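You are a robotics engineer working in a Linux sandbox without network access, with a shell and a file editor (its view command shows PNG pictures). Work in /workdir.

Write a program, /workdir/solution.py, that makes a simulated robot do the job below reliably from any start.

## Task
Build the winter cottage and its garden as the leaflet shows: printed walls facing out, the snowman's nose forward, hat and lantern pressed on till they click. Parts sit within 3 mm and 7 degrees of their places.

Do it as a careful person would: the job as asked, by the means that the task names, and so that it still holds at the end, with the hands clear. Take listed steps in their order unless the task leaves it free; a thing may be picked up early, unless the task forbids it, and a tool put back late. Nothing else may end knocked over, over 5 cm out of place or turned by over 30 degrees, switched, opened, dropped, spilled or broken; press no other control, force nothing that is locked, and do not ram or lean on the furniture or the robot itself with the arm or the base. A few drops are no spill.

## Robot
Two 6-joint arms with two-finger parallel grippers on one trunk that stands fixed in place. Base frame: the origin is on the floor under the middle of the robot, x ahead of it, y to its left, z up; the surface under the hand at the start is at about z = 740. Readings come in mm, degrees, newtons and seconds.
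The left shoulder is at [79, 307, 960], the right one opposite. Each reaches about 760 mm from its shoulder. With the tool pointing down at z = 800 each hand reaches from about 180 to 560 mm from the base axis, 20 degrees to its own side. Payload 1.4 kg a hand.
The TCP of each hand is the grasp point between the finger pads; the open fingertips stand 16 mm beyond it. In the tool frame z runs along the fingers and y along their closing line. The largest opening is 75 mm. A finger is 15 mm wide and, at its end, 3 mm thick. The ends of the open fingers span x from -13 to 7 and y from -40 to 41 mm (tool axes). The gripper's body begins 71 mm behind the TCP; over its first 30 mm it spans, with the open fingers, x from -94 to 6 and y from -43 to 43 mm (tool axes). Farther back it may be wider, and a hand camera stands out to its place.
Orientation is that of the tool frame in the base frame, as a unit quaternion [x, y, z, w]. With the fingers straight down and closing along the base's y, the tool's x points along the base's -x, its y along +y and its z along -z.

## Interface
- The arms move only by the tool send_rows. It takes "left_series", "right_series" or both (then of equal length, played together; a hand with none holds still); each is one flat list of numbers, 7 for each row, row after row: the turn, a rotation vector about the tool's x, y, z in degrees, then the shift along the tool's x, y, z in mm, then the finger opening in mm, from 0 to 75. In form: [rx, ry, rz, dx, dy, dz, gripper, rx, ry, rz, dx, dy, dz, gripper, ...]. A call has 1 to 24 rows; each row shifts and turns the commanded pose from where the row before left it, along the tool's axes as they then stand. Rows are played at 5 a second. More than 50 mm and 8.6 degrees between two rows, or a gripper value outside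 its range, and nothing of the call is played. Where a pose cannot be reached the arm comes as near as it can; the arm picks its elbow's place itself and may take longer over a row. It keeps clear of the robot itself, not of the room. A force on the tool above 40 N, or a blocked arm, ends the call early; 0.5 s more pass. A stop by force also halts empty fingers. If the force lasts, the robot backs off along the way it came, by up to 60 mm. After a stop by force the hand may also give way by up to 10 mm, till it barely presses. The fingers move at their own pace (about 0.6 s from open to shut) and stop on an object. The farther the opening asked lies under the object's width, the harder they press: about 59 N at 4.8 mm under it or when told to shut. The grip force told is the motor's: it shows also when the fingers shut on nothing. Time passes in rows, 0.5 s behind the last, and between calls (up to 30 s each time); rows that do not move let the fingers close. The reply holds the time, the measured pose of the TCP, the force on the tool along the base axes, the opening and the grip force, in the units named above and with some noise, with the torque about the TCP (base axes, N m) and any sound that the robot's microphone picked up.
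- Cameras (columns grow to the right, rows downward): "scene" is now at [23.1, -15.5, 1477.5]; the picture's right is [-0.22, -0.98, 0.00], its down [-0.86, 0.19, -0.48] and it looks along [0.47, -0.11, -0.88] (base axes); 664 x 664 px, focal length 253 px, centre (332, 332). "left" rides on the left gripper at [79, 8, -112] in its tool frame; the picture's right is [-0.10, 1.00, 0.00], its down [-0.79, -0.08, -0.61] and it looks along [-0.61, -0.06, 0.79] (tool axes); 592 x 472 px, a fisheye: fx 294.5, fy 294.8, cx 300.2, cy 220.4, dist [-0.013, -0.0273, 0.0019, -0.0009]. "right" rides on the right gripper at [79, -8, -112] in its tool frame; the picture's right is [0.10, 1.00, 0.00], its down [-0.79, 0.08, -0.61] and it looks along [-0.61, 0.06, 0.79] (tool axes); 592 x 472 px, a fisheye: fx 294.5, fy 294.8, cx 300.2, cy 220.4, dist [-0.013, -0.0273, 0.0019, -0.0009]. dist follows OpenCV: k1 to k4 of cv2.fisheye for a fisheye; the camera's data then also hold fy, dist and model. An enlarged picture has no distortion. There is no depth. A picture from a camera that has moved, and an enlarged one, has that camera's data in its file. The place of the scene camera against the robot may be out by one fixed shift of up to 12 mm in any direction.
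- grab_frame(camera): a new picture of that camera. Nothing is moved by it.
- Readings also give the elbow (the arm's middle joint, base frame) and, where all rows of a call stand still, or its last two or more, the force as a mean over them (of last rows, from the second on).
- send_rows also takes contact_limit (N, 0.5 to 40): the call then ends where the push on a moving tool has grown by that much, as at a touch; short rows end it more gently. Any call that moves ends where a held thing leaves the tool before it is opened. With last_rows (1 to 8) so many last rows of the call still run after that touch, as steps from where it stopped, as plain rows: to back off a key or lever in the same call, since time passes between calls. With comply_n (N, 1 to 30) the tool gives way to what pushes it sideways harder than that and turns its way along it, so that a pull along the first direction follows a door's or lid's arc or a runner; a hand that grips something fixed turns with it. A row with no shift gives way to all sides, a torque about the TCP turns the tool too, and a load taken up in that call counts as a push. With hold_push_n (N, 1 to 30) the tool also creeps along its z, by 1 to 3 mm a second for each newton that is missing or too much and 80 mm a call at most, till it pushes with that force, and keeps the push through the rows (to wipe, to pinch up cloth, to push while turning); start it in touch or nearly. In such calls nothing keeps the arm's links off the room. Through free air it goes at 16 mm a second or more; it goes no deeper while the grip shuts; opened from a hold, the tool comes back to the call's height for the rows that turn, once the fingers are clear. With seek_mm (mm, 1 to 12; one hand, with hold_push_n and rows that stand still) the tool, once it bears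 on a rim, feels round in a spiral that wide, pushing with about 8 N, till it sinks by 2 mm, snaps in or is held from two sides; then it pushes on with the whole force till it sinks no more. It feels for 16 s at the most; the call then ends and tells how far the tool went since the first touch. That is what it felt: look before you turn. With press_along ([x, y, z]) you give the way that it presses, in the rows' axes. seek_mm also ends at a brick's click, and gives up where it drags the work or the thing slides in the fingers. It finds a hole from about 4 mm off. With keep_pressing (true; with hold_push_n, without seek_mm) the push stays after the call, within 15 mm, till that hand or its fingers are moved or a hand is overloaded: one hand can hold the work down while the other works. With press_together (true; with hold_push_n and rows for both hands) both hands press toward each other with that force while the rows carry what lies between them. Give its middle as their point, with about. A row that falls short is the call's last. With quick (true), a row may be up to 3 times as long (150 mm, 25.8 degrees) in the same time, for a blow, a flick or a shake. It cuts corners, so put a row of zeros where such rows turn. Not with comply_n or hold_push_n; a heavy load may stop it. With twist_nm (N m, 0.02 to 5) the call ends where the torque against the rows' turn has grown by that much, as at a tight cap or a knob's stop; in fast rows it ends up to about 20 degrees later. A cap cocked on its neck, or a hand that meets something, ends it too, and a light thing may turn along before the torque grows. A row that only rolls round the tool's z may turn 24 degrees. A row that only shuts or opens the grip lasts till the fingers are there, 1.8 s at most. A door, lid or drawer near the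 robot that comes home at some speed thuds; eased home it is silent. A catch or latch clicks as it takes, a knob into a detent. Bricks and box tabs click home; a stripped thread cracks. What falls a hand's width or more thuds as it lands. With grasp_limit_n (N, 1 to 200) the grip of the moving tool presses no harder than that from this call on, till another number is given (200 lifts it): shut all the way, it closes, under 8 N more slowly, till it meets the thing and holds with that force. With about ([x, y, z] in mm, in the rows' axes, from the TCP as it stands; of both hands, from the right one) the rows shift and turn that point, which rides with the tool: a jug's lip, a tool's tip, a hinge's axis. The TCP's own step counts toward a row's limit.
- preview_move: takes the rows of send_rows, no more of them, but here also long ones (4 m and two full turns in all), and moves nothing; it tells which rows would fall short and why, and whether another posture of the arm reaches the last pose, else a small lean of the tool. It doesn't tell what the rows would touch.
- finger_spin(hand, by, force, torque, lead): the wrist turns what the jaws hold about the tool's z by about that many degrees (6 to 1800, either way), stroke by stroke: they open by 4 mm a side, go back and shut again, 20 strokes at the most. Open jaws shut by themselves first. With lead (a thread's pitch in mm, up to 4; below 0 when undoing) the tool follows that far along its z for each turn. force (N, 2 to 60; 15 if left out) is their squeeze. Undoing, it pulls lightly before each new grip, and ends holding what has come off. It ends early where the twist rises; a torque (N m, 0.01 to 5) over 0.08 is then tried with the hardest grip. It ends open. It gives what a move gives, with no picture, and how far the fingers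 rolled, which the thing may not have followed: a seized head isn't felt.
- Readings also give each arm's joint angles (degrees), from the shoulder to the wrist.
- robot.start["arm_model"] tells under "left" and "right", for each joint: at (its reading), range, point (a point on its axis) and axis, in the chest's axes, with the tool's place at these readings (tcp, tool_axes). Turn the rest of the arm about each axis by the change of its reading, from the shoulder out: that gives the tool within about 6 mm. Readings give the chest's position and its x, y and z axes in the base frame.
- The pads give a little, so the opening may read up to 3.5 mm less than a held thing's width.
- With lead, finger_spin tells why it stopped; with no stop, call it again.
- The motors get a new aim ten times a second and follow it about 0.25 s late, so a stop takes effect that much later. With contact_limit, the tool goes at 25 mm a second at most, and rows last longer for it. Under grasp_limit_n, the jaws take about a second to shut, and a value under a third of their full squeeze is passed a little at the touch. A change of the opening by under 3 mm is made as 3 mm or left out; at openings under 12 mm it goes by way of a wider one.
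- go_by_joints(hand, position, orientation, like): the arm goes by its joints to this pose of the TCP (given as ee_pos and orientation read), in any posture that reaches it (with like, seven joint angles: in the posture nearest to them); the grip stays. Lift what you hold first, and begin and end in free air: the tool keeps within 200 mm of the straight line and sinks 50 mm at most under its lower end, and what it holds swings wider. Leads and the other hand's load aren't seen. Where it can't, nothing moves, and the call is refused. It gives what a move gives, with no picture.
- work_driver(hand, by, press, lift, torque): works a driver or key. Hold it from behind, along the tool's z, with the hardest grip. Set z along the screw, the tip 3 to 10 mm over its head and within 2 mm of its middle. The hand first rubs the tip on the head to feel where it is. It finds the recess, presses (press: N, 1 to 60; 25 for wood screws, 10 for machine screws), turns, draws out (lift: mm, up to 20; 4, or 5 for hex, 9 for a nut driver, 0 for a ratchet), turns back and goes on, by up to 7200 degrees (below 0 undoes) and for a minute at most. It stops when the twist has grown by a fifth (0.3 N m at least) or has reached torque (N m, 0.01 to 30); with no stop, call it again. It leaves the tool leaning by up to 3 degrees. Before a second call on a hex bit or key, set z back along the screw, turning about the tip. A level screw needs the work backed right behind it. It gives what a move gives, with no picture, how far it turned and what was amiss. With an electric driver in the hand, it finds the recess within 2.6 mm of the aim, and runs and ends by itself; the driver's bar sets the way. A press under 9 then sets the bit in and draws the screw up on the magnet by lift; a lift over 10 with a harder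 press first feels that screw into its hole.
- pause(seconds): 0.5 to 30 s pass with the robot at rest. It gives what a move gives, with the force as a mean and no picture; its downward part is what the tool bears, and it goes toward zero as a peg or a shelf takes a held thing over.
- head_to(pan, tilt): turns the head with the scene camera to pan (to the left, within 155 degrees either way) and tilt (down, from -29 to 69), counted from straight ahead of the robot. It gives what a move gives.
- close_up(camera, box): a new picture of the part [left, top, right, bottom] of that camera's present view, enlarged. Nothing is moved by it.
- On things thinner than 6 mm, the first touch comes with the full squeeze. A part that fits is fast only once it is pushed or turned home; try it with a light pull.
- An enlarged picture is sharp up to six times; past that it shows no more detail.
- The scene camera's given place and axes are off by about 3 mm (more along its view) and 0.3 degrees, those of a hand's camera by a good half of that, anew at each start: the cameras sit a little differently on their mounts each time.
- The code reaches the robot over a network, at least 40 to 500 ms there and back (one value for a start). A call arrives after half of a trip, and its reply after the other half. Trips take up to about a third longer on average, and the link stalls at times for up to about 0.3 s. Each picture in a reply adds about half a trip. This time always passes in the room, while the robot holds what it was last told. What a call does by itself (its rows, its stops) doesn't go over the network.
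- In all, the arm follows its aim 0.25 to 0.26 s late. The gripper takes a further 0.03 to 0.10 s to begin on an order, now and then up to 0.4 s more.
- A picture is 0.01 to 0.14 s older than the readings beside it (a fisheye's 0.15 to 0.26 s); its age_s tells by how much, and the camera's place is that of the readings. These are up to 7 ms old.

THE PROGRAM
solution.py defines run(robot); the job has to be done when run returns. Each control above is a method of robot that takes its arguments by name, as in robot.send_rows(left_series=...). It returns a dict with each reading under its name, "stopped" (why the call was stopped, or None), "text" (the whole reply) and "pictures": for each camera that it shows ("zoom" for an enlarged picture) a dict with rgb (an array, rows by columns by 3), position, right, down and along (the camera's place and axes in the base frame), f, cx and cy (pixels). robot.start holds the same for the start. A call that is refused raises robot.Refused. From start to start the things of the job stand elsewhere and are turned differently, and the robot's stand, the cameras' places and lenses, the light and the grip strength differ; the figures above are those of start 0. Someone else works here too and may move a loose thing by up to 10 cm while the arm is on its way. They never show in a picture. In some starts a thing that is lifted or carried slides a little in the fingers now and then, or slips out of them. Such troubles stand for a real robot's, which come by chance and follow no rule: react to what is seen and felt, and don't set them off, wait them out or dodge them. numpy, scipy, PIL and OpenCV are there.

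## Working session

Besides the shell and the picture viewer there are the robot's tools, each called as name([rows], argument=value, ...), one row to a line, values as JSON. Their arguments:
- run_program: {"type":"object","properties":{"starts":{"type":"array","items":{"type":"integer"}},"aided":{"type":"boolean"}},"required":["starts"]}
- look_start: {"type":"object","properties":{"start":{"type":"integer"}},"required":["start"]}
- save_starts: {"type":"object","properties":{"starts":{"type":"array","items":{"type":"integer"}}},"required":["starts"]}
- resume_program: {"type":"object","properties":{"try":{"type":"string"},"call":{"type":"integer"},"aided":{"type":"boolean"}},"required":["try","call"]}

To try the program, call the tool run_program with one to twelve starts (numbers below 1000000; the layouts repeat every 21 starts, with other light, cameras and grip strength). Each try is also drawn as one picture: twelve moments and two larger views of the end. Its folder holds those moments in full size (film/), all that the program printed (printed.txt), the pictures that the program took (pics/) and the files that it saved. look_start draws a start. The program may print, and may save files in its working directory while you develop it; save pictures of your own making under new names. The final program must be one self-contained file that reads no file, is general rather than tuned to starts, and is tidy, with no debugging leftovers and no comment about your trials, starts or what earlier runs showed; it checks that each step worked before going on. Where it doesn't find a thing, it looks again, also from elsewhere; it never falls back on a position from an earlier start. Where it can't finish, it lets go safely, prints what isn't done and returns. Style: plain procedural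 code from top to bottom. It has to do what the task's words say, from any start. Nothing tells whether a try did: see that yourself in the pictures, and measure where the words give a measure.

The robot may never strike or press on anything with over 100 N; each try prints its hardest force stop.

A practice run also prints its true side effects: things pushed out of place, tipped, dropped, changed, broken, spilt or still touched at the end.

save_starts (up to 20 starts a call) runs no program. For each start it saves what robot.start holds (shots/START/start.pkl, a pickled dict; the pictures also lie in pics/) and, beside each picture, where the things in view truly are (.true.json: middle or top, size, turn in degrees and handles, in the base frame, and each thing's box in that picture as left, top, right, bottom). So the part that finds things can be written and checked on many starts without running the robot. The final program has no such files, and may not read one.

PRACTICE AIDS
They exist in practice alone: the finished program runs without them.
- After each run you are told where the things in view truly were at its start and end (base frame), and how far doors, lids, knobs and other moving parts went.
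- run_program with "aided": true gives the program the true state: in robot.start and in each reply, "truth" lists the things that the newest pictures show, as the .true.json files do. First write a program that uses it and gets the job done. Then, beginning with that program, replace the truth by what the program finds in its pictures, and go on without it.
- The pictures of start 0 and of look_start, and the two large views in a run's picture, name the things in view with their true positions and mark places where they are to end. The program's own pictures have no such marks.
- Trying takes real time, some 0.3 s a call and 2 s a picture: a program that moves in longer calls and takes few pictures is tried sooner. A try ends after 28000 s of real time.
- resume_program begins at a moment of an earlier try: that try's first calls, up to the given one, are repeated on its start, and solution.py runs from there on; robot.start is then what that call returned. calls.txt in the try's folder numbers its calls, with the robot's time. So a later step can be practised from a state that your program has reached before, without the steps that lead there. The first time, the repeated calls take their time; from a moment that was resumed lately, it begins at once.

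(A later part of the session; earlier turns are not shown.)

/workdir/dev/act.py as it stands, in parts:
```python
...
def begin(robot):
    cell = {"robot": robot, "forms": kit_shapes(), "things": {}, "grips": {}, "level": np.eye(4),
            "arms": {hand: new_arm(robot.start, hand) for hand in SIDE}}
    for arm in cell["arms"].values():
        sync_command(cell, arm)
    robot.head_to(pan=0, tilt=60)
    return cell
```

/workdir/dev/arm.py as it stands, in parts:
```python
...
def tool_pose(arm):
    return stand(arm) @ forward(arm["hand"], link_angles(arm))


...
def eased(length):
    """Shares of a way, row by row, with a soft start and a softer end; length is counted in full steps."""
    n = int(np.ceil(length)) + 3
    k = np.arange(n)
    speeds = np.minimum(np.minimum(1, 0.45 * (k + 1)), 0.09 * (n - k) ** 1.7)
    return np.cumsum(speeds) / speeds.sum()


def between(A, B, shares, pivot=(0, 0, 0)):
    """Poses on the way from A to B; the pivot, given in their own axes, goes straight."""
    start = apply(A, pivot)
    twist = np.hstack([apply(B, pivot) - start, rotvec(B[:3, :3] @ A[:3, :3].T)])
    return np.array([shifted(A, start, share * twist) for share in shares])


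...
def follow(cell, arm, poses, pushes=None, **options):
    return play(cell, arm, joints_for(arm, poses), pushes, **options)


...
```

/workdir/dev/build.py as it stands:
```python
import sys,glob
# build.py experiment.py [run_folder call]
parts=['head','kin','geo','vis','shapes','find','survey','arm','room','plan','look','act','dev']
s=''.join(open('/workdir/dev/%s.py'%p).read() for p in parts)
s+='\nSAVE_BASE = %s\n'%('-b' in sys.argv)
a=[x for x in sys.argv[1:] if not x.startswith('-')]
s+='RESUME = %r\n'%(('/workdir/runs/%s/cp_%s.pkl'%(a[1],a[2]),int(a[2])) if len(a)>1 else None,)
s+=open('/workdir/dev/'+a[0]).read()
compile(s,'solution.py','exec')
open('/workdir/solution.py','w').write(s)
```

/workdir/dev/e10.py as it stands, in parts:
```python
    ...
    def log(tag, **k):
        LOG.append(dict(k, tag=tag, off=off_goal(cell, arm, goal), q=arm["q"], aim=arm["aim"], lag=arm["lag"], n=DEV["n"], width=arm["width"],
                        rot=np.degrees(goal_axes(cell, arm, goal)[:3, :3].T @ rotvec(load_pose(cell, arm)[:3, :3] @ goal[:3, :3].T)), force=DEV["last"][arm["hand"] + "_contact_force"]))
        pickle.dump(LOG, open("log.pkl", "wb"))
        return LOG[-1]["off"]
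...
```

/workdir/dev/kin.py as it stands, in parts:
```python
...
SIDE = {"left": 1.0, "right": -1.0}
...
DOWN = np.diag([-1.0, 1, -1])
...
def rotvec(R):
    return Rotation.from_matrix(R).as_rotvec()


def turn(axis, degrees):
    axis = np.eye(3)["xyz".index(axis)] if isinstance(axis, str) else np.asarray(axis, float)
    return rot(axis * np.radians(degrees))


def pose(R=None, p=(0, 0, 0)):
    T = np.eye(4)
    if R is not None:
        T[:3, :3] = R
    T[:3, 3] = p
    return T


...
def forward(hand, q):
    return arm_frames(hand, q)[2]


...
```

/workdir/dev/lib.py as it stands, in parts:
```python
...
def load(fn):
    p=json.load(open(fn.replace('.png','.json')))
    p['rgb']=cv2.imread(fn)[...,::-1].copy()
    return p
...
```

```bash
cd /workdir; cat > /tmp/a10b.py <<'E'
import pickle,numpy as np,re
import cv2
np.set_printoptions(precision=1,suppress=True,linewidth=200)
f=lambda v:' '.join('%.1f'%x for x in v)
for s in (9,13,16,8,11,15):
    L=pickle.load(open(f'/workdir/runs/015_start{s}/log.pkl','rb'))
    P=[e for e in L if e['tag']=='peck']
    print(s,'pecks in',sum(e['off'][2]<7.3 for e in P),'z:',' '.join('%.0f'%e['off'][2] for e in P))
    print('   in at',[f(e['off'][:2]) for e in P if e['off'][2]<7.3][:6],'yaw',f([np.mean([e['rot'][2] for e in P]),np.std([e['rot'][2] for e in P])]))
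    o='';
    for e in L:
        if e['tag']=='f0': o+='\n   t%d r%d f%.1f y%.1f z%.1f'%(e['tilt'],abs(e['roll']),e['fy'],e['off'][1]*e['side'],e['off'][2]-e['rim']) if False else ' | r%d f%.1f y%.1f'%(abs(e['roll']),e['fy'],e['off'][1]*e['side']); c=e
        if e['tag']=='f1': o+=' >y%.1f z%.1f'%(e['off'][1]*c['side'],e['off'][2]-c['rim'])
        if e['tag']=='f2': o+=' >>%.0f'%e['off'][2]
    print('  ',o)
    for e in L:
        if e['tag']=='s0': c=e
        if e['tag']=='s1': print('   seek',f(c['off']),'->',f(e['off']),'%.0fs'%e['took'],end='')
    print()
print([e['text'] for e in L if e['tag']=='s1'][1][:600])
E
python3 /tmp/a10b.py
```

```text
9 pecks in 11 z: 8 3 10 5 2 10 4 6 5 10 4 10 10 8 10 5 4 10 10 10 8 10 10 5 9 6 9 9 10 10
   in at ['-0.5 0.2', '-0.6 0.3', '-1.1 0.2', '-1.2 0.2', '-0.8 0.2', '-1.3 0.1'] yaw 0.1 0.1
    | r0 f1.5 y-0.4 >y-0.2 z-4.0 >>0 | r6 f1.5 y-0.2 >y0.0 z-4.5 >>0 | r0 f3.0 y-3.5 >y14.9 z-0.4 | r6 f3.0 y-2.4 >y-0.2 z-4.0 >>1 | r0 f1.5 y-2.4 >y-0.3 z-5.0 >>1 | r6 f1.5 y-3.0 >y-0.1 z-6.1 >>0 | r0 f3.0 y-3.4 >y-0.5 z-7.1 >>0 | r6 f3.0 y-1.7 >y-0.6 z-3.1 >>1 | r0 f1.5 y-0.7 >y-0.1 z-3.6 >>0 | r6 f1.5 y-2.0 >y0.0 z-3.6 >>0 | r0 f3.0 y-2.3 >y0.4 z-3.7 >>0 | r6 f3.0 y-0.8 >y-0.2 z-2.8 >>0 | r0 f1.5 y-1.8 >y-0.1 z-3.4 >>0 | r6 f1.5 y-2.0 >y-0.0 z-3.6 >>0 | r0 f3.0 y-0.4 >y-0.3 z-3.6 >>0 | r6 f3.0 y-1.5 >y-0.4 z-2.0 >>1
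   seek 1.8 1.0 12.1 -> -0.2 0.0 2.4 8s   seek -0.7 2.1 13.1 -> 0.2 0.6 2.5 4s   seek 2.0 3.5 11.3 -> 6.5 0.2 11.6 18s   seek 1.3 0.1 10.5 -> 0.1 1.2 2.6 4s
13 pecks in 6 z: 11 9 3 10 10 11 11 9 2 9 9 11 11 11 11 11 10 11 9 11 4 2 11 3 11 11 3 11 11 11
   in at ['-1.6 -0.0', '-1.5 -0.4', '-0.6 -0.8', '-0.5 -0.8', '-0.4 -0.7', '-0.4 -1.1'] yaw 0.5 0.2
    | r0 f1.5 y-0.8 >y1.5 z1.9 | r6 f1.5 y-0.3 >y0.9 z-4.0 >>2 | r0 f3.0 y-0.6 >y0.1 z-3.5 >>2 | r6 f3.0 y-1.4 >y-0.1 z-5.4 >>2 | r0 f1.5 y-3.5 >y0.1 z-3.6 >>2 | r6 f1.5 y-13.2 >y-6.6 z0.7 | r0 f3.0 y-3.3 >y0.7 z2.0 | r6 f3.0 y-2.3 >y0.2 z-3.9 >>3 | r0 f1.5 y-4.5 >y0.5 z-1.3 | r6 f1.5 y-3.2 >y0.4 z-1.4 | r0 f3.0 y-1.1 >y0.4 z-0.3 | r6 f3.0 y-2.3 >y0.5 z-2.0 >>3 | r0 f1.5 y-0.2 >y0.9 z-0.4 | r6 f1.5 y-1.0 >y0.2 z-0.6 | r0 f3.0 y-0.2 >y0.8 z-0.8 | r6 f3.0 y-2.5 >y0.3 z-4.7 >>3
   seek -2.6 -0.8 12.7 -> 0.1 0.7 3.1 19s   seek 1.7 3.3 13.6 -> 10.6 14.9 13.9 19s   seek -4.8 2.5 15.0 -> -0.3 9.1 12.6 19s   seek -1.2 -0.0 14.5 -> -2.2 1.0 4.9 6s
16 pecks in 16 z: 8 5 8 4 5 7 6 9 9 8 6 6 6 6 7 7 8 8 7 8 8 6 8 8 7 4 5 8 9 7
   in at ['-0.8 -0.1', '-0.2 -0.1', '-0.5 0.1', '-0.2 0.2', '-0.2 0.5', '0.7 0.2'] yaw 0.1 0.2
    | r0 f1.5 y-1.4 >y-0.5 z-5.6 >>-1 | r6 f1.5 y-1.0 >y-0.9 z-5.8 >>-1 | r0 f3.0 y-1.0 >y0.4 z-6.0 >>-1 | r6 f3.0 y-0.3 >y1.4 z-6.1 >>-1 | r0 f1.5 y-1.9 >y5.0 z-1.3 | r6 f1.5 y-1.4 >y-0.9 z-5.6 >>-1 | r0 f3.0 y-2.0 >y-1.1 z-7.0 >>-1 | r6 f3.0 y-2.7 >y-0.4 z-6.1 >>-1 | r0 f1.5 y-0.4 >y2.5 z-1.8 >>8 | r6 f1.5 y-1.2 >y0.2 z-5.5 >>-0 | r0 f3.0 y-1.0 >y0.3 z-4.1 >>-0 | r6 f3.0 y-1.3 >y-0.3 z-5.1 >>-0 | r0 f1.5 y-1.9 >y4.1 z-0.2 | r6 f1.5 y0.2 >y-0.3 z-5.2 >>-0 | r0 f3.0 y-0.8 >y0.3 z-5.2 >>0 | r6 f3.0 y0.2 >y0.5 z-6.1 >>-0
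   seek 6.4 2.7 13.1 -> 8.5 6.4 10.1 19s   seek -8.4 -6.8 9.6 -> -9.0 -3.5 9.3 19s   seek -2.7 -1.9 9.1 -> -1.8 -1.3 10.0 19s   seek 2.5 -0.3 13.2 -> 2.4 3.6 9.9 19s
8 pecks in 11 z: 8 8 9 8 8 9 9 9 7 6 8 8 8 8 8 8 7 8 8 7 8 7 7 7 7 6 6 7 7 6
   in at ['-0.9 -0.0', '-1.1 0.6', '-2.2 -0.2', '0.2 -0.5', '0.5 0.2', '-0.8 0.2'] yaw -0.3 0.2
    | r0 f1.5 y-1.1 >y-1.6 z-5.5 >>-2 | r6 f1.5 y-0.8 >y-0.4 z-6.2 >>-2 | r0 f3.0 y-1.1 >y-0.1 z-7.7 >>-3 | r6 f3.0 y-0.8 >y-0.4 z-7.4 >>4 | r0 f1.5 y-3.1 >y4.1 z-4.2 >>4 | r6 f1.5 y-0.4 >y6.6 z-4.5 >>5 | r0 f3.0 y0.6 >y4.3 z-4.4 >>5 | r6 f3.0 y-1.5 >y10.7 z-4.1 >>6 | r0 f1.5 y-2.9 >y0.2 z-6.2 >>5 | r6 f1.5 y-3.1 >y7.7 z-4.0 >>6 | r0 f3.0 y-1.7 >y14.0 z-3.5 >>7 | r6 f3.0 y-1.5 >y3.1 z-4.7 >>6 | r0 f1.5 y0.0 >y-0.7 z-6.3 >>5 | r6 f1.5 y1.8 >y4.1 z-5.6 >>5 | r0 f3.0 y-5.1 >y7.0 z-6.2 >>5 | r6 f3.0 y0.9 >y11.8 z-8.4 >>4
   seek 0.5 0.9 11.1 -> 5.9 6.4 4.9 18s   seek 1.3 -1.6 12.5 -> 7.6 2.1 2.1 18s   seek -2.9 -0.8 9.8 -> 5.7 2.7 3.0 18s   seek 3.2 1.4 12.5 -> 9.8 2.6 4.1 19s
11 pecks in 15 z: 3 11 6 12 11 4 12 4 4 4 11 3 3 4 11 11 2 3 10 10 4 3 11 11 11 11 11 11 3 5
   in at ['-1.3 -0.2', '-1.3 0.4', '-1.5 0.1', '-1.7 0.4', '-0.9 0.8', '-1.4 0.2'] yaw 0.4 0.2
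    | r0 f1.5 y0.1 >y0.2 z-1.3 | r6 f1.5 y0.2 >y7.0 z1.0 | r0 f3.0 y0.3 >y0.3 z-1.5 >>2 | r6 f3.0 y0.2 >y14.4 z0.7 | r0 f1.5 y-2.6 >y-0.8 z-3.6 >>2 | r6 f1.5 y1.7 >y7.9 z0.6 | r0 f3.0 y-3.6 >y-0.6 z-4.5 >>2 | r6 f3.0 y1.6 >y17.9 z0.4 | r0 f1.5 y-2.3 >y-0.2 z-2.2 >>2 | r6 f1.5 y-0.5 >y-0.8 z-1.7 >>1 | r0 f3.0 y-3.3 >y-0.1 z-2.5 >>1 | r6 f3.0 y-2.1 >y0.0 z-2.6 >>2 | r0 f1.5 y-2.4 >y-0.3 z-2.9 >>1 | r6 f1.5 y-0.4 >y-0.2 z-1.3 | r0 f3.0 y1.4 >y17.7 z2.1 | r6 f3.0 y-3.8 >y0.3 z-2.9 >>2
   seek 1.7 -0.2 14.6 -> 7.0 -4.6 12.0 20s   seek 1.6 -1.3 18.5 -> 6.3 -4.5 10.8 19s   seek -2.5 0.7 11.0 -> -0.6 -0.5 1.9 6s   seek 1.9 1.3 12.7 -> -0.6 0.1 2.1 6s
15 pecks in 17 z: 6 9 9 3 9 9 9 10 9 5 9 5 5 5 4 6 9 4 8 9 3 3 3 9 2 3 1 4 10 2
   in at ['-0.6 0.3', '-0.3 -0.1', '0.5 0.1', '-0.1 0.2', '0.0 0.3', '-0.1 0.5'] yaw 0.1 0.1
    | r0 f1.5 y0.1 >y0.1 z-4.3 >>-0 | r6 f1.5 y-1.6 >y-0.3 z-4.6 >>0 | r0 f3.0 y-3.2 >y12.9 z0.4 | r6 f3.0 y-1.8 >y-0.4 z-2.9 >>-0 | r0 f1.5 y-2.7 >y-0.5 z-3.7 >>-0 | r6 f1.5 y-2.5 >y0.4 z-3.1 >>0 | r0 f3.0 y0.2 >y-0.0 z-4.7 >>-0 | r6 f3.0 y-1.9 >y0.2 z-3.1 >>0 | r0 f1.5 y-0.9 >y-1.1 z-4.7 >>-0 | r6 f1.5 y-0.7 >y-0.9 z-4.6 >>-0 | r0 f3.0 y-2.6 >y-0.1 z-4.6 >>-0 | r6 f3.0 y-2.5 >y7.6 z-1.1 | r0 f1.5 y-1.5 >y2.4 z-1.6 >>0 | r6 f1.5 y-1.2 >y-0.1 z-4.3 >>0 | r0 f3.0 y-2.3 >y0.9 z-4.2 >>0 | r6 f3.0 y-2.6 >y-0.1 z-4.6 >>0
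   seek -0.8 1.1 10.5 -> -0.1 -0.6 1.4 11s   seek 0.5 3.1 12.2 -> 1.6 2.0 10.8 20s   seek 4.3 0.6 11.8 -> 5.6 -0.7 11.5 19s   seek -0.2 -0.3 12.1 -> 0.5 -1.2 1.1 19s
t: 428.1
left_ee_pos: [456.9, 63.0, 792.1]
left_orientation: [-0.008, 0.994, -0.036, 0.105]
left_contact_force: [-1.2, 0.6, 10.9]
left_mean force: [-0.89, 0.49, 10.2]
left_torque: [0.01, 0.38, 0.03]
left_width: 2.6
left_grip_force: 50.5
left_joint angles: [29.0, 48.0, 0.0, 79.4, 40.1, 92.2, 29.7]
left_elbow: [248.9, 194.9, 1137.0]
right_ee_pos: [196.5, -498.4, 1002.2]
right_orientation: [0.461, 0.887, -0.004, -0.001]
right_contact_force: [-1.3, -0.2, 0.5]
right_mean force: [-0.32, 0.37, -0.33]
right_torque: [0.01, 0.0, 0.01]
right_width: 75.1
right_grip_force: 0.1
right_joint angles: [-55.1, 2
```

```bash
cd /workdir; cat > /tmp/a10c.py <<'E'
import pickle,numpy as np,re
f=lambda v:' '.join('%5.2f'%x for x in v)
for s in (16,13,15):
    L=pickle.load(open(f'/workdir/runs/015_start{s}/log.pkl','rb'))
    for e in L:
        if e['tag']=='hover': print(s,'off',f(e['off']-(0,4.5,15)),'| trail',f(e['aim']-e['q']),'| bias',f(e['lag'][:,0]),'| L',f(e['lag'][1:4,1]))
E
python3 /tmp/a10c.py; sed -n '50,53p' runs/015_start16/calls.txt | cut -c1-400
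```

```text
16 off  5.60  4.66  5.90 | trail -0.30  0.84 -0.42 -0.53 -0.11 -0.24 | bias -0.09 -0.02 -0.19  0.34 -0.11  0.03 | L  0.87  0.68  0.77
16 off  2.66  1.29  1.70 | trail -0.13  0.87 -0.69 -0.03 -0.09 -0.30 | bias -0.09 -0.28  0.04  0.42 -0.11  0.03 | L  1.10  0.67  0.65
16 off  2.90  2.44 -1.18 | trail  0.13  0.21 -0.05  0.06 -0.11  0.07 | bias -0.09 -0.70  0.36  0.65 -0.11 -0.12 | L  1.02  0.67  0.65
16 off -0.05  1.54  1.24 | trail  0.04  0.45 -0.26 -0.34 -0.02 -0.16 | bias -0.09 -0.59  0.36  0.30 -0.11 -0.16 | L  1.03  0.67  0.63
16 off  3.40  0.96  0.58 | trail -0.17  0.31 -0.27  0.08 -0.00 -0.25 | bias -0.04 -0.72  0.32  0.53 -0.11 -0.16 | L  1.04  0.67  0.59
16 off -4.83 -3.57 -2.79 | trail -0.16 -0.07  0.93 -1.04  0.06 -0.15 | bias -0.04 -1.01  0.33 -0.11 -0.11 -0.16 | L  1.01  0.63  0.64
13 off  0.80 -1.52  0.08 | trail -0.11  0.93  0.42 -0.73 -0.56 -0.22 | bias -0.06  0.02 -0.29  0.04 -0.14  0.03 | L  0.94  0.66  0.65
13 off  2.60  2.44  5.81 | trail  0.10  1.07 -0.34 -0.94 -0.23  0.28 | bias -0.06  0.04  0.03 -0.11 -0.14 -0.03 | L  1.00  0.66  0.70
13 off -1.50 -1.10 -2.56 | trail -0.23  1.43 -0.61 -0.16  0.38 -0.04 | bias -0.04  0.38 -0.89  0.21 -0.14 -0.04 | L  1.01  0.49  0.60
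13 off  0.00 -0.51 -0.80 | trail  0.27  1.16 -0.34 -0.31 -0.05  0.50 | bias  0.03  0.02 -0.57  0.09 -0.14  0.06 | L  1.12  0.34  0.52
13 off  0.84 -0.41  2.32 | trail -0.09  1.13  0.57 -1.17 -0.09  0.07 | bias  0.06  0.09 -0.02 -0.37  0.24  0.06 | L  1.07  0.41  0.56
13 off  0.62  1.41  2.27 | trail  0.02  1.01  0.49 -0.80  0.25  0.06 | bias  0.06 -0.23  0.25 -0.43  0.24  0.06 | L  1.17  0.32  0.50
15 off  2.63 -1.75  2.00 | trail  0.18  0.97 -0.19 -0.26 -0.17  0.49 | bias -0.03 -0.09  0.16  0.06 -0.16  0.06 | L  1.02  0.37  0.43
15 off -0.82  0.32 -0.60 | trail -0.27  0.78 -0.65 -0.34 -0.15 -0.53 | bias -0.06 -0.22 -0.25  0.20 -0.16  0.06 | L  1.02  0.41  0.50
15 off  0.60 -1.66  3.13 | trail -0.34  0.91  0.37 -0.33 -0.06 -0.04 | bias -0.09 -0.27 -0.08  0.19 -0.16  0.06 | L  1.10  0.43  0.51
15 off -0.59 -0.85  0.28 | trail -0.42  0.70  0.69 -0.81 -0.11 -0.44 | bias -0.14 -0.31 -0.24 -0.13 -0.08 -0.08 | L  1.06  0.45  0.53
15 off -1.45  0.31 -1.67 | trail -0.12  0.89  0.12 -0.39 -0.16 -0.66 | bias -0.15 -0.17 -0.18 -0.01 -0.08 -0.19 | L  1.05  0.38  0.49
15 off -1.53  0.14 -0.57 | trail -0.16  0.87  0.15 -0.74 -0.07 -0.29 | bias -0.15 -0.08 -0.56 -0.03 -0.08 -0.19 | L  1.01  0.44  0.55
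50 101.2 s send_rows
51 102.9 s send_rows
52 105.6 s send_rows
53 108.3 s send_rows
```

```bash
cd /workdir; cat dev/e7.py dev/e6.py | cut -c1-220; python3 /tmp/a9.py | cut -c1-200 | tail -12; ls runs | head -30 | tr '\n' ' '
```

```text
def part_at(cell, arm, goal):
    d = inv(goal) @ tool_pose(arm) @ cell["things"][arm["holds"]]["grip"]
    return np.hstack([d[:3, 3], np.degrees(rotvec(d[:3, :3]))])

def run(robot):
    robot = Spy(robot)
    cell = begin(robot)
    survey(cell)
    for arm in cell["arms"].values():
        calibrate(cell, arm)
        say(arm["errors"]); say(np.sqrt(np.diag(arm["doubt"])))
        park(cell, arm)
    checkpoint(cell, "calibrated")
    steps = {s[0]: s for s in building_steps()}
    for name, depth in (("tea light", 4), ("gold tree", 12), ("door gable", 10)):
        _, on, P = steps[name]
        goal = cell["things"][on]["T"] @ P
        m = plan_move(cell, name, goal)
        arm = cell["arms"][m["hand"]]; thing = cell["things"][name]
        for other in cell["arms"].values():
            if other is not arm: park(cell, other)
        take(cell, name, m["hand"], m["tool"])
        goal = bring(cell, arm, goal, depth + 15)
        say(truth(name.split()[0]))
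        checkpoint(cell, "over " + name)
        for z in (depth + 3, depth - 3, -2):
            glide(cell, arm, lifted(goal, z) @ inv(thing["grip"]), 5)
            say("to", z, part_at(cell, arm, goal), DEV["last"][arm["hand"] + "_contact_force"])
            hand_view(cell, arm, around(thing["form"], goal, 5))
        set_fingers(cell, arm, GRIPS[thing["kind"]][2] + 8)
        thing.update(T=goal, on="base"); arm["holds"] = None
        glide(cell, arm, lifted(tool_pose(arm), 50), 15)
        sight_thing(cell, arm, [hand_view(cell, arm, around(thing["form"], goal, 8))], name, goal, spread(2, 3))
        say(truth(name.split()[0]))
    checkpoint(cell, "end")
def run(robot):
    x=X(robot)
    def show(tag,r,h):
        T=read_pose(r,h)
        print(tag,'t',r['t'],'pos',T[:3,3],'cmd-read',(x.cmd[h][:3,3]-T[:3,3]).round(1),'F',r[h+'_contact_force'],'w',r[h+'_width'],r[h+'_grip_force'],r['stopped'])
    def zz(P,hw=45):
        c=project(robot.start['pictures']['scene'],P)
        x.zoom('scene',[c[0]-hw,c[1]-hw,c[0]+hw,c[1]+hw])
    try:
        h='left'
        zz((540,140,760))
        R=turn('z',-10)@turn('y',-25)@DOWN
        x.go(h,pose(R,(500,262,900)),w=0)
        r=x.go(h,pose(R,(500,262,775)));show('hover',r,h)
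        for z in (765,755,745,735):
            r=x.go(h,pose(R,(500,262,z)),n=2);show('press%d'%z,r,h)
        r=x.go(h,pose(R,(500,262,765)),n=2);show('up',r,h)
        for y in (250,240,230,220,210):
            r=x.go(h,pose(R,(500,y,765)),n=2);show('push%d'%y,r,h)
        r=x.go(h,pose(R,(500,262,765)),n=3);show('back',r,h)
        r=x.go(h,pose(R,(500,262,790)),n=3);show('up',r,h)
        r=x.go(h,pose(R,(500,262,730)),n=12,contact_limit=8);show('contact',r,h);print(r['text'])
        r=x.keep('p',robot.pause(seconds=1));show('pause',r,h)
        B=x.cmd[h].copy();B[2,3]+=60
        r=x.go(h,B,n=4);show('up60',r,h)
        B=pose(R,(500,262,860));x.cmd[h]=B
        r=x.keep('j',robot.go_by_joints(hand=h,position=list(B[:3,3]),orientation=list(Rotation.from_matrix(R).as_quat())));show('joints',r,h);print(r['text'])
        B=pose(R,(500,262,880));r=x.go(h,B);show('up20',r,h)
        B=pose(R,(500,262,860));r=x.go(h,B);show('down20',r,h)
        x.go(h,pose(turn('z',20)@DOWN,(300,450,1000)))
        zz((540,140,760))
        h='right'
        R=turn('z',10)@turn('y',-25)@DOWN
        x.go(h,pose(R,(415,-60,900)),w=0)
        r=x.go(h,pose(R,(415,-60,765)));show('hover',r,h)
        for X_ in (425,435,445,455):
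            r=x.go(h,pose(R,(X_,-60,765)),n=2);show('push%d'%X_,r,h)
        r=x.go(h,pose(R,(415,-60,765)),n=2)
        x.go(h,pose(R,(415,-60,900)))
        x.go(h,pose(turn('z',-55)@DOWN,(200,-500,1000)))
        zz((530,-130,760),60)
    finally: x.save()
16 r [ 35.  53.  63.  55. 106.  78.] J3 W: -1229 0 0 0 -30 38 25 -3 -27 -41 -27 -20 18 23 19 1 47 35 35 38
      away [ 1 -1  1 -1  1  1] lag [-0.43  1.33 -0.83  0.39 -0.69 -0.63] sd [0.07 0.16 0.18 0.18 0.1  0.13]
16 r [ 45.  33. 102.  18.  76. -33.] J3 W: 3847 6 -1 0 3 0 10 6 0 -5 11 -1 14 2 2 13 5 20 21 -1
      away [ 1 -1  1 -1  1  1] lag [-0.56  1.11 -0.75  0.62 -0.73 -0.78] sd [0.06 0.15 0.17 0.12 0.09 0.07]
15 l [ 43.  49.  71.  48.  77. -64.] J3 W: -2233 2 -64 -44 -31 -20 -17 37 27 -36 -2 1 16 9 11 26 4 -33 -34 37
      away [ 1 -1  1 -1  1  1] lag [-0.2   1.   -0.42  0.32 -0.58 -0.4 ] sd [0.07 0.22 0.28 0.26 0.11 0.14]
15 l [ 40.  70.  39.  35.  77. -20.] J3 W: -3141 -78 -18 -43 50 60 49 -102 -16 70 117 -8 -17 -73 30 -139 -80 -339 -222 -153
      away [ 1 -1  1 -1  1  1] lag [-0.12  0.51  0.6  -0.13 -0.35 -0.53] sd [0.06 0.47 0.51 0.34 0.18 0.12]
15 r [ 33.  51.  69.  49. 103.  49.] J3 W: 3124 -11 32 20 6 23 18 1 7 -1 33 41 -9 -12 13 32 45 -2 -10 0
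      away [ 1 -1  1 -1  1  1] lag [-0.15  1.07 -0.71  0.41 -0.49 -0.43] sd [0.09 0.31 0.47 0.24 0.08 0.11]
15 r [ 46.  41.  94.  18. 115.  41.] J3 W: 2486 -1 16 36 0 19 0 5 0 -7 7 -4 8 -2 1 -7 0 -24 -16 14
      away [ 1 -1  1 -1  1  1] lag [-0.31  0.75 -0.37  0.38 -0.38 -0.58] sd [0.07 0.12 0.15 0.16 0.1  0.1 ]
002_start0 003_start0 004_start1 004_start12 004_start13 004_start2 004_start3 004_start5 004_start6 004_start7 005_start1 006_start13 007_start13 008_start13 008_start34 008_start55 008_start76 009_start0 010_start0 010_start10 010_start11 010_start14 010_start15 010_start16 010_start17 010_start18 010_start19 010_start4 010_start8 010_start9 
```

```bash
cd /workdir; cat > /tmp/a9b.py <<'E'
import pickle,numpy as np
f=lambda v:' '.join('%4.2f'%x for x in v)
for s in (9,13,15,16):
    L=pickle.load(open(f'/workdir/runs/014_start{s}/log.pkl','rb'))
    for h in ('left','right'):
        for p in (0,1):
            E=[e for e in L if e['hand']==h and e['posture']==p]
            o='%2d J3 %3.0f'%(s,E[0]['q'][2])
            for t in ('W0','W1','W2'):
                X=np.array([e['q']-e['target'] for e in E if e['tag']==t]); o+=' |'+t+' '+f(X.std(0,ddof=1)[3:])
            for t in ('A0','A1'):
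                X=np.array([e['q']-e['target'] for e in E if e['tag']==t]); o+=' |'+t+' '+f(X.std(0,ddof=1))
            print(o)
E
python3 /tmp/a9b.py; cat dev/e5.py | cut -c1-200 | head -40
```

```text
 9 J3  36 |W0 0.34 0.05 0.15 |W1 0.15 0.09 0.13 |W2 0.80 0.10 0.04 |A0 0.07 0.42 0.52 0.32 0.15 0.10 |A1 0.10 0.43 0.65 0.30 0.15 0.08
 9 J3  46 |W0 0.29 0.14 0.10 |W1 0.49 0.07 0.16 |W2 0.29 0.10 0.10 |A0 0.07 0.26 0.43 0.28 0.07 0.06 |A1 0.10 0.25 0.47 0.41 0.08 0.12
 9 J3  71 |W0 0.24 0.09 0.10 |W1 0.15 0.08 0.11 |W2 0.13 0.05 0.09 |A0 0.05 0.07 0.26 0.32 0.13 0.13 |A1 0.09 0.15 0.34 0.39 0.12 0.12
 9 J3  73 |W0 0.21 0.04 0.14 |W1 0.21 0.11 0.17 |W2 0.15 0.06 0.08 |A0 0.10 0.26 0.26 0.13 0.08 0.12 |A1 0.09 0.11 0.24 0.15 0.07 0.07
13 J3  49 |W0 0.16 0.09 0.12 |W1 0.19 0.09 0.05 |W2 0.24 0.06 0.17 |A0 0.08 0.18 0.18 0.04 0.14 0.13 |A1 0.06 0.33 0.38 0.22 0.10 0.09
13 J3  91 |W0 0.27 0.11 0.11 |W1 0.30 0.18 0.09 |W2 0.19 0.20 0.05 |A0 0.06 0.16 0.12 0.21 0.18 0.19 |A1 0.05 0.13 0.15 0.14 0.15 0.07
13 J3  68 |W0 0.19 0.13 0.18 |W1 0.19 0.10 0.09 |W2 0.23 0.16 0.13 |A0 0.06 0.17 0.20 0.19 0.09 0.11 |A1 0.06 0.19 0.19 0.14 0.13 0.14
13 J3 127 |W0 0.20 0.23 0.09 |W1 0.25 0.11 0.11 |W2 0.16 0.14 0.06 |A0 0.03 0.12 0.14 0.13 0.05 0.05 |A1 0.10 0.09 0.12 0.14 0.14 0.08
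15 J3  71 |W0 0.17 0.10 0.23 |W1 0.28 0.18 0.11 |W2 0.04 0.08 0.10 |A0 0.09 0.24 0.31 0.26 0.09 0.18 |A1 0.06 0.18 0.29 0.30 0.10 0.06
15 J3  39 |W0 0.34 0.04 0.16 |W1 0.46 0.07 0.12 |W2 0.32 0.15 0.12 |A0 0.06 0.58 0.71 0.38 0.17 0.12 |A1 0.04 0.44 0.40 0.37 0.18 0.07
15 J3  69 |W0 0.18 0.14 0.15 |W1 0.18 0.10 0.16 |W2 0.16 0.16 0.06 |A0 0.09 0.35 0.60 0.20 0.07 0.10 |A1 0.10 0.16 0.42 0.31 0.09 0.10
15 J3  94 |W0 0.40 0.05 0.06 |W1 0.17 0.11 0.02 |W2 0.12 0.13 0.15 |A0 0.10 0.17 0.10 0.11 0.05 0.09 |A1 0.05 0.05 0.19 0.23 0.14 0.13
16 J3  76 |W0 0.20 0.09 0.11 |W1 0.25 0.07 0.14 |W2 0.44 0.07 0.07 |A0 0.04 0.15 0.10 0.12 0.15 0.09 |A1 0.05 0.07 0.21 0.27 0.09 0.12
16 J3  74 |W0 0.23 0.15 0.13 |W1 0.12 0.17 0.14 |W2 0.27 0.17 0.11 |A0 0.06 0.24 0.18 0.24 0.08 0.08 |A1 0.04 0.18 0.23 0.17 0.05 0.17
16 J3  63 |W0 0.33 0.10 0.15 |W1 0.20 0.08 0.05 |W2 0.18 0.12 0.12 |A0 0.08 0.20 0.16 0.18 0.05 0.17 |A1 0.07 0.11 0.23 0.23 0.16 0.08
16 J3 102 |W0 0.16 0.09 0.10 |W1 0.21 0.13 0.06 |W2 0.29 0.21 0.12 |A0 0.08 0.09 0.17 0.13 0.12 0.09 |A1 0.06 0.16 0.20 0.11 0.04 0.06
def run(robot):
    x=X(robot);print('T0',time.time())
    try: exp(robot,x)
    finally: x.save();print('T1',time.time())
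def exp(robot,x):
    T0={'right':tool_at('right',(470,-130,830),15,40,0),'left':tool_at('left',(440,170,930),25,-30,0)}
    q={h:inverse(h,T0[h]) for h in SIDE}
    def send(path,tag):
        ser={}
        for h in SIDE:
            rows=[]
            for qq in path[h]:
                Q=forward(h,qq);rows+=rows_to(x.cmd[h],Q,75,1);x.cmd[h]=Q
            ser[h+'_series']=rows
        return x.keep(tag,robot.send_rows(**ser))
    for h in SIDE:
        U=T0[h].copy();U[2,3]=960
        x.go(h,U);x.go(h,T0[h])
    rng=np.random.default_rng(1)
    t0=time.time()
    for step,n in [(0.15,18),(0.4,8)]:
        for sg in (1,-1):
            for i in range(n):
                for h in SIDE: q[h]=q[h]+sg*step*np.array([1,-1,1,-1,1,-1])
                send({h:[q[h]] for h in SIDE},'stair%g'%step)
                if step==0.4 and i<5: x.frame('right','pic')
    print(time.time()-t0,x.last['t'])
    q0={h:q[h].copy() for h in SIDE}
    for i in range(24):
        n=[1,4][i%2]
        path={}
        for h in SIDE:
            tg=q0[h]+rng.uniform(-1,1,6)*[1.2,1.8,1.8,1.5,1.5,1.5]
            path[h]=[q[h]+(tg-q[h])*(k+1)/n for k in range(n)];q[h]=tg
        send(path,'rand%d'%n)
        if i%4==0:
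            x.frame('right','pic')
        if i%8==0:
            x.keep('wait',robot.pause(seconds=1));x.frame('right','pic')
    print(time.time()-t0,x.last['t'])
```

```bash
cd /workdir; cat > /tmp/a9c.py <<'E'
import pickle,numpy as np
f=lambda v:' '.join('%5.2f'%x for x in v)
n=0
for s in (13,16):
    L=pickle.load(open(f'/workdir/runs/014_start{s}/log.pkl','rb'))
    for h in ('left','right'):
        for p in (1,):
            E=[e for e in L if e['hand']==h and e['posture']==p and e['tag'][0]=='W']
            for j in (3,4,5):
                t=np.array([e['target'][j] for e in E]);q=np.array([e['q'][j] for e in E]);o=np.argsort(t)
                print(s,h[0],j+1,'t',f(t[o]-t.mean()));print('       q',f(q[o]-t.mean()))
E
python3 /tmp/a9c.py
```

```text
13 l 4 t -0.16 -0.15 -0.13 -0.07 -0.06 -0.05 -0.03 -0.01  0.00  0.08  0.11  0.11  0.12  0.12  0.13
       q -0.14 -0.25 -0.23 -0.13 -0.38 -0.36  0.18 -0.57 -0.65 -0.23  0.17 -0.25 -0.38 -0.32  0.17
13 l 5 t -0.16 -0.15 -0.12 -0.11 -0.06 -0.06 -0.04 -0.01  0.01  0.02  0.03  0.13  0.14  0.18  0.21
       q  0.12 -0.28  0.02 -0.29  0.11  0.23 -0.29  0.02 -0.09 -0.08  0.20 -0.08  0.21  0.50  0.01
13 l 6 t -0.15 -0.15 -0.13 -0.11 -0.07 -0.05 -0.03  0.01  0.01  0.02  0.07  0.09  0.11  0.17  0.21
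       q -0.18 -0.19  0.01 -0.09 -0.19  0.12 -0.09  0.21  0.01  0.02  0.21  0.21  0.12  0.11  0.21
13 r 4 t -0.19 -0.15 -0.13 -0.09 -0.09 -0.06 -0.06  0.00  0.01  0.06  0.09  0.10  0.15  0.15  0.19
       q -1.02 -0.61 -0.51 -0.18 -0.57 -0.63 -0.52 -0.59 -0.51 -0.44 -0.80 -0.64 -0.42 -0.52 -0.50
13 r 5 t -0.15 -0.14 -0.11 -0.08 -0.07 -0.04 -0.01 -0.01 -0.01  0.02  0.04  0.09  0.11  0.15  0.20
       q  0.05  0.16 -0.37  0.16  0.23  0.13 -0.04 -0.05  0.24  0.14  0.25  0.26  0.35  0.15  0.44
13 r 6 t -0.21 -0.13 -0.11 -0.09 -0.04 -0.04 -0.01  0.03  0.03  0.06  0.08  0.09  0.10  0.11  0.13
       q -0.35 -0.15 -0.25 -0.25  0.05  0.05 -0.05  0.05  0.15 -0.15  0.05 -0.15 -0.05  0.05  0.25
16 l 4 t -0.22 -0.21 -0.20 -0.06 -0.02 -0.02 -0.01  0.02  0.04  0.09  0.10  0.10  0.11  0.14  0.15
       q -0.46 -0.90 -0.94 -0.78 -0.71 -1.05 -0.81 -0.51 -0.56 -0.88 -0.82 -0.89 -0.24 -0.72 -0.70
16 l 5 t -0.11 -0.08 -0.05 -0.04 -0.03 -0.02 -0.01 -0.00  0.01  0.02  0.03  0.03  0.07  0.09  0.10
       q -0.26 -0.14 -0.34 -0.04 -0.15  0.15 -0.34 -0.13 -0.24 -0.13  0.05  0.16 -0.12 -0.25 -0.05
16 l 6 t -0.15 -0.12 -0.12 -0.10 -0.07 -0.04 -0.03 -0.01  0.00  0.07  0.08  0.08  0.08  0.13  0.18
       q -0.09 -0.10 -0.10  0.10 -0.10  0.10  0.20 -0.11 -0.10  0.30  0.19  0.10 -0.09  0.21  0.30
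16 r 4 t -0.16 -0.15 -0.15 -0.14 -0.05  0.01  0.02  0.04  0.05  0.05  0.06  0.07  0.08  0.12  0.16
       q -0.63 -0.22 -0.48 -0.64 -0.19 -0.32 -0.02 -0.48 -0.19 -0.34 -0.23 -0.07 -0.72 -0.29 -0.41
16 r 5 t -0.17 -0.11 -0.10 -0.10 -0.09 -0.06 -0.00  0.00  0.03  0.04  0.07  0.07  0.09  0.11  0.22
       q  0.24 -0.18  0.12  0.34  0.22  0.14  0.11  0.35  0.13  0.44  0.44  0.24  0.32  0.23  0.33
16 r 6 t -0.13 -0.12 -0.11 -0.11 -0.11 -0.07 -0.04  0.00  0.01  0.01  0.04  0.11  0.11  0.16  0.24
       q  0.08 -0.02  0.27  0.37  0.37  0.27  0.37  0.27  0.37  0.37  0.37  0.28  0.47  0.47  0.67
```

```bash
cd /workdir/dev; cat > e11.py <<'E'
def experiment(robot):
    cell = begin(robot)
    LOG = []
    def send(tag, rows):
        rows = np.array([list(r) + [75] for r in rows], float).ravel().tolist()
        r = robot.send_rows(left_series=rows, right_series=rows)
        LOG.append((tag, {k: v for k, v in r.items() if k != "pictures"}))
        pickle.dump(LOG, open("log.pkl", "wb"))
    arm = cell["arms"]["right"]
    follow(cell, arm, between(tool_pose(arm), pose(DOWN, (545, -220, 900)), eased(8)))
    Z = [[0] * 6] * 5
    X = lambda d: [0, 0, 0, d, 0, 0]
    Y = lambda d: [0, 0, 0, 0, d, 0]
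    send("degauss", [[0, 0, 0, a * 0.8, a * 0.6, a] for a in np.diff(np.hstack([0, 9 * 0.8 ** np.arange(16) * (-1) ** np.arange(16), 0]))] + Z)
    for k in range(6): send("zero", Z)
    send("x-", [X(-1)] + Z)
    for k in range(20): send("x stair", [X(0.1)] + Z)
    send("x-", [X(-1)] + Z)
    for k in range(8): send("x wiggle", [X(1), X(-1)] + Z)
    for k in range(5): send("x saw", [X(0.15), X(0.15), X(-0.3)] * 6 + Z)
    send("y-", [Y(-0.8)] + Z)
    for k in range(16): send("y stair", [Y(0.1)] + Z)
    for k in range(10): send("big", [[0, 0, 0, 6, 6, -8], [0] * 6, [0, 0, 0, -3, -3, 4], [0, 0, 0, -3, -3, 4]] + Z)
E
python3 build.py e11.py
```

```text
(no output)
```

run_program(starts=[13])

```text
start 13: the program ran to its end; ended at 156 s after 73 calls; force stops 0; side effects: none; picture: runs/016_start13/film.png
truly, at the start (base frame, mm): snowy garden base middle [470.0, -60.0, 749.0], turned -90.0 degrees; door gable middle [518.0, 258.0, 800.0], turned -90.0 degrees; window gable middle [558.0, 258.0, 800.0], turned -90.0 degrees; side wall middle [438.0, 258.0, 780.0], turned -90.0 degrees; side wall middle [478.0, 258.0, 780.0], turned -90.0 degrees; picket fence middle [438.0, 154.0, 767.0], turned -90.0 degrees; picket fence middle [478.0, 154.0, 767.0], turned -90.0 degrees; picket fence middle [518.0, 154.0, 767.0], turned -90.0 degrees; picket fence middle [558.0, 154.0, 767.0], turned -90.0 degrees; cottage roof middle [301.0, 184.0, 778.0], turned -18.0 degrees; battery tea light middle [330.0, 13.0, 758.0], turned -85.0 degrees; green paper tree middle [594.0, -191.0, 788.0], turned 3.0 degrees; teal paper tree middle [693.0, -326.0, 779.0], turned 136.0 degrees; gold paper tree middle [320.0, -208.0, 770.0], turned 3.0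 degrees; snowman body middle [712.0, -447.0, 772.0], turned -165.0 degrees; snowman head middle [358.0, -353.0, 749.0], turned 156.0 degrees
truly, at the end (base frame, mm): snowy garden base middle [470.0, -60.0, 749.0], turned -90.0 degrees; door gable middle [518.0, 258.0, 800.0], turned -90.0 degrees; window gable middle [558.0, 258.0, 800.0], turned -90.0 degrees; side wall middle [438.0, 258.0, 780.0], turned -90.0 degrees; side wall middle [478.0, 258.0, 780.0], turned -90.0 degrees; picket fence middle [438.0, 154.0, 767.0], turned -90.0 degrees; picket fence middle [478.0, 154.0, 767.0], turned -90.0 degrees; picket fence middle [518.0, 154.0, 767.0], turned -90.0 degrees; picket fence middle [558.0, 154.0, 767.0], turned -90.0 degrees; cottage roof middle [301.0, 184.0, 778.0], turned -18.0 degrees; battery tea light middle [330.0, 13.0, 758.0], turned -85.0 degrees; green paper tree middle [594.0, -191.0, 788.0], turned 3.0 degrees; teal paper tree middle [693.0, -326.0, 779.0], turned 136.0 degrees; gold paper tree middle [320.0, -208.0, 770.0], turned 3.0 degrees; snowman body middle [712.0, -447.0, 772.0], turned -165.0 degrees; snowman head middle [358.0, -353.0, 749.0], turned 156.0 degrees
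```

```bash
cd /workdir; cat > /tmp/a11.py <<'E'
import pickle,numpy as np
L=pickle.load(open('/workdir/runs/016_start13/log.pkl','rb'))
f=lambda v:' '.join('%5.2f'%x for x in v)
g=lambda v:' '.join('%5.1f'%x for x in v)
print(L[0][1]['left_joint angles'],L[0][1]['right_joint angles'])
for t,r in L:
    print(t[:5].ljust(5),*[f(r[h+'_mean force'])+' /'+g((np.array(r[h+'_joint angles'])-L[0][1][h+'_joint angles'])[[0,1,3,4,5,6]]).replace(' 0.0','   .').replace('  ',' ') for h in ('left','right')],sep=' | ')
E
python3 /tmp/a11.py
```

```text
[-25.5, 6.4, 0.0, 101.3, 72.5, 91.3, -25.2] [8.5, 66.0, 0.0, 22.2, 88.6, 90.0, 8.5]Traceback (most recent call last):
  File "/tmp/a11.py", line 7, in <module>
    print(t[:5].ljust(5),*[f(r[h+'_mean force'])+' /'+g((np.array(r[h+'_joint angles'])-L[0][1][h+'_joint angles'])[[0,1,3,4,5,6]]).replace(' 0.0','   .').replace('  ',' ') for h in ('left','right')],sep=' | ')
                             ~^^^^^^^^^^^^^^^^^
KeyError: 'left_mean force'
```

```bash
cd /workdir; python3 - <<'E'
import pickle,numpy as np
L=pickle.load(open('/workdir/runs/016_start13/log.pkl','rb'))
f=lambda v:' '.join('%5.2f'%x for x in v)
g=lambda v:' '.join('%3d'%round(10*x) for x in v)
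for t,r in L:
    h='left'
    print(t[:5].ljust(5),f(r.get(h+'_mean force',r[h+'_contact_force'])),'*' if h+'_mean force' in r else ' ',g((np.array(r[h+'_joint angles'])-L[0][1][h+'_joint angles'])[[0,1,3,4,5,6]]),'|',g((np.array(r['right_joint angles'])-L[0][1]['right_joint angles'])[[1,3,4]]))
E
```

```text
degau -3.00  0.30 -1.70     0   0   0   0   0   0 |   0   0   0
zero  -3.31 -0.62 -1.36 *   1   0  -1  -1   0   0 |  -1   2   0
zero  -3.34 -0.68 -1.48 *   1   0  -1  -1   0   0 |  -1   3   0
zero  -3.16 -0.47 -1.31 *   1   1  -1  -1   0   0 |  -1   3   0
zero  -3.38 -0.66 -1.68 *   1   1  -1  -1   0   0 |  -1   3   0
zero  -3.08 -0.49 -1.51 *   1   1  -1  -1   0   0 |  -1   3   0
zero  -3.26 -0.56 -1.21 *   1   1  -1  -1   0   0 |  -1   4   0
x-    -4.66 -1.27 -2.21 *   3   3  -2  -1   0   1 |   4  -8   5
x sta -3.77 -1.21 -1.88 *   3   3  -2  -1   0   1 |   4  -8   5
x sta -3.73 -0.90 -1.79 *   3   3  -2  -1   0   1 |   4  -8   5
x sta -3.62 -0.96 -1.71 *   3   3  -3  -1   0   1 |   4  -8   5
x sta -3.37 -0.82 -1.55 *   3   3  -3  -1   0   1 |   4  -8   5
x sta -3.27 -0.86 -1.58 *   3   3  -3  -1   0   1 |   4  -8   5
x sta -2.73 -0.70 -1.45 *   4   3  -3  -1   0   2 |   3  -8   5
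x sta -2.24 -0.49 -0.98 *   4   3  -3  -1   0   2 |   3  -8   5
x sta -2.79 -0.72 -1.25 *   4   3  -4  -1   0   2 |   3  -8   5
x sta -2.70 -0.59 -1.04 *   4   3  -4  -1   0   2 |   2   2   0
x sta -1.17 -0.19 -0.49 *   3   3  -4  -1   0   2 |   2   2   0
x sta -1.50 -0.43 -0.39 *   3   3  -4  -1   0   2 |   2   1   0
x sta -1.31 -0.43 -0.76 *   3   3  -4  -1   0   2 |   2   1   0
x sta -1.36 -0.42 -0.75 *   3   3  -4  -1   0   2 |   2   1   0
x sta -1.13 -0.36 -0.52 *   3   3  -4  -1   0   2 |  -4  16  -8
x sta -1.04 -0.39 -0.38 *   4   3  -4  -1   0   2 |  -4  16  -8
x sta -1.36 -0.24 -0.75 *   4   3  -4   0   0   2 |  -4  16  -8
x sta -1.23 -0.49 -0.70 *   4   3  -4   0   0   2 |  -4  16  -8
x sta -1.36 -0.18 -0.52 *   4   3  -4   0   0   2 |  -4  16  -8
x sta -0.74  0.27 -0.35 *   4   3  -4   0   0   3 |  -4  16  -9
x sta -0.90  0.21 -0.59 *   4   3  -4   0   0   3 |  -4  16  -9
x-    -0.92  0.20 -0.29 *   4   3  -4   0   0   3 |   0   0   0
x wig -1.64 -0.25 -0.84 *   4   3  -4   0   0   3 |  -2   1  -1
x wig -1.36 -0.23 -0.45 *   4   3  -4   0   0   3 |  -3   3  -2
x wig -1.18 -0.01 -0.53 *   4   4  -5   0   0   3 |  -3   3  -2
x wig -1.32 -0.18 -0.47 *   4   4  -5   0   0   3 |  -3   3  -2
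x wig -1.22 -0.37 -0.70 *   4   4  -5   0   0   3 |  -3   3  -2
x wig -1.20 -0.33 -0.59 *   4   4  -5   0   0   3 |  -3   3  -2
x wig -1.15 -0.32 -0.45 *   4   4  -5   0   0   3 |  -3   3  -2
x wig -1.30 -0.16 -0.62 *   4   4  -5   0   0   3 |  -3   8  -4
x saw -2.70 -1.04 -1.37 *   4   4  -5   0   0   3 |   0  -5   1
x saw -2.45 -0.83 -1.30 *   5   4  -6   0   0   3 |   0  -5   1
x saw -2.35 -0.60 -1.12 *   5   4  -6   0   0   3 |   0  -6   1
x saw -3.53 -1.02 -1.53 *   5   6  -7   1   0   3 |   1  -7   2
x saw -3.46 -0.68 -1.48 *   6   6  -8   1   0   4 |   1  -8   2
y-    -2.71 -0.28 -1.13 *   7   6  -8   1   0   5 |   1  -8   2
y sta -2.84 -0.60 -1.15 *   7   7  -8   1   0   5 |   1  -8   2
y sta -3.11 -0.36 -1.09 *   7   7  -8   1   0   5 |   1  -8   2
y sta -3.05 -0.48 -1.22 *   7   7  -8   1   0   5 |   1  -8   2
y sta -3.73 -1.46 -2.00 *   7   7  -9   1   0   5 |   1  -8   2
y sta -3.02 -0.92 -1.56 *   7   7  -9   1   0   5 |   1  -8   2
y sta -3.27 -0.99 -1.71 *   7   7  -9   1   0   5 |   1  -8   2
y sta -3.19 -0.91 -1.27 *   7   7  -9   1   0   5 |   1  -8   2
y sta -3.06 -0.86 -1.31 *   7   7  -9   1   0   5 |   1  -8   2
y sta -3.01 -1.03 -1.21 *   7   7  -9   1   0   6 |   1  -8   2
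y sta -2.84 -0.99 -1.17 *   7   7 -10   1   0   6 |   1  -8   2
y sta -2.77 -0.52 -1.06 *   7   7 -10   1   0   6 |   1  -8   2
y sta -2.62 -0.96 -1.29 *   7   8 -10   1   0   6 |   1  -8   2
y sta -3.58 -1.43 -1.64 *   7   8 -10   1   0   6 |   1  -8   2
y sta -3.10 -1.18 -1.42 *   7   8 -10   1   0   6 |   2 -10   2
y sta -2.98 -1.58 -1.09 *   7   8 -11   1   0   6 |   2 -10   2
y sta -2.69 -1.12 -1.31 *   7   8 -11   2   0   6 |   2 -10   2
big   -1.58 -0.01  0.85 *   4   8 -17  12   0   2 |  -3   4  -6
big   -0.43  0.79  1.47 *   4   8 -17  10   0   2 | -10   7  -8
big   -0.07  1.20  1.89 *   4   8 -17  10   0   2 | -16  18 -14
big   -0.86  0.66  1.35 *   3   8 -17  11   0   1 | -12  11 -10
big   -0.32  0.78  1.68 *   4   8 -19  13   0   2 | -16  15 -11
big   -0.33  0.78  2.02 *   4   8 -19  12   0   2 | -21  27 -17
big   -0.15  0.85  1.81 *   4   8 -18  12   0   2 | -15  15 -12
big   -0.93  0.67  1.34 *   3   8 -18  11   0   2 | -18  16 -13
big    0.16  0.79  1.74 *   4   8 -18  12   0   3 | -14  10  -9
big   -0.34  0.72  1.36 *   5   9 -18  11   0   3 | -17  18 -12
```

```bash
cd /workdir/dev; cat > /tmp/a9d.py <<'E'
exec(open('/workdir/dev/lib.py').read())
W=[];A=[];CW=[];CA=[];AC=[]
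for s in (9,13,15,16):
    L=pickle.load(open(f'/workdir/runs/014_start{s}/log.pkl','rb'))
    for h in ('left','right'):
        for p in (0,1):
            E=[e for e in L if e['hand']==h and e['posture']==p]
            for t,out,C in (('W',W,CW),('A',A,CA)):
                for k in '012':
                    G=[e for e in E if e['tag']==t+k]
                    if not G: continue
                    X=np.array([e['q']-e['target'] for e in G]); X-=X.mean(0); out+=list(X*1.118)
                    Y=[]
                    for e in G:
                        a,b=forward(h,e['q']),forward(h,e['target'])
                        az=turn('z',-SIDE[h]*e['q'][0])
                        Y.append(np.hstack([az.T@(a[:3,3]-b[:3,3]),np.degrees(az.T@rotvec(a[:3,:3]@b[:3,:3].T))]))
                    Y=np.array(Y);Y-=Y.mean(0);C+=list(Y*1.118)
                    AC+=[(X[i],X[i+1]) for i in range(len(X)-1)]
for n,X in (('W joints',W),('A joints',A),('W cart (radial, tang, z, rot)',CW),('A cart',CA)):
    X=np.array(X);print(n,'sd',X.std(0));print(np.corrcoef(X.T).round(1)[:5])
AC=np.array(AC);print('autocorr',[np.corrcoef(AC[:,0,j],AC[:,1,j])[0,1].round(2) for j in range(6)])
E
python3 /tmp/a9d.py
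```

```text
W joints sd [0.07 0.13 0.35 0.27 0.12 0.12]
[[ 1.   0.  -0.   0.   0.2  0.2]
 [ 0.   1.  -0.6  0.4 -0.1  0. ]
 [-0.  -0.6  1.  -0.7 -0.  -0.1]
 [ 0.   0.4 -0.7  1.   0.   0.1]
 [ 0.2 -0.1 -0.   0.   1.   0.3]]
A joints sd [0.07 0.24 0.33 0.24 0.12 0.11]
[[ 1.  -0.1  0.  -0.   0.3  0.3]
 [-0.1  1.  -0.6  0.3 -0.1 -0.1]
 [ 0.  -0.6  1.  -0.7  0.1  0. ]
 [-0.   0.3 -0.7  1.  -0.1  0. ]
 [ 0.3 -0.1  0.1 -0.1  1.   0.3]]
W cart (radial, tang, z, rot) sd [1.   0.64 1.41 0.1  0.23 0.13]
[[ 1.  -0.   0.7 -0.1 -1.   0.1]
 [-0.   1.  -0.   0.3  0.   0.5]
 [ 0.7 -0.   1.  -0.  -0.7  0.1]
 [-0.1  0.3 -0.   1.   0.1  0.2]
 [-1.   0.  -0.7  0.1  1.  -0. ]]
A cart sd [0.91 0.62 1.88 0.1  0.24 0.12]
[[ 1.   0.1  0.6 -0.  -0.8  0. ]
 [ 0.1  1.   0.   0.2  0.   0.5]
 [ 0.6  0.   1.   0.1 -0.8  0.1]
 [-0.   0.2  0.1  1.   0.   0.2]
 [-0.8  0.  -0.8  0.   1.   0.1]]
autocorr [np.float64(-0.24), np.float64(-0.19), np.float64(-0.12), np.float64(-0.11), np.float64(-0.18), np.float64(-0.3)]
```

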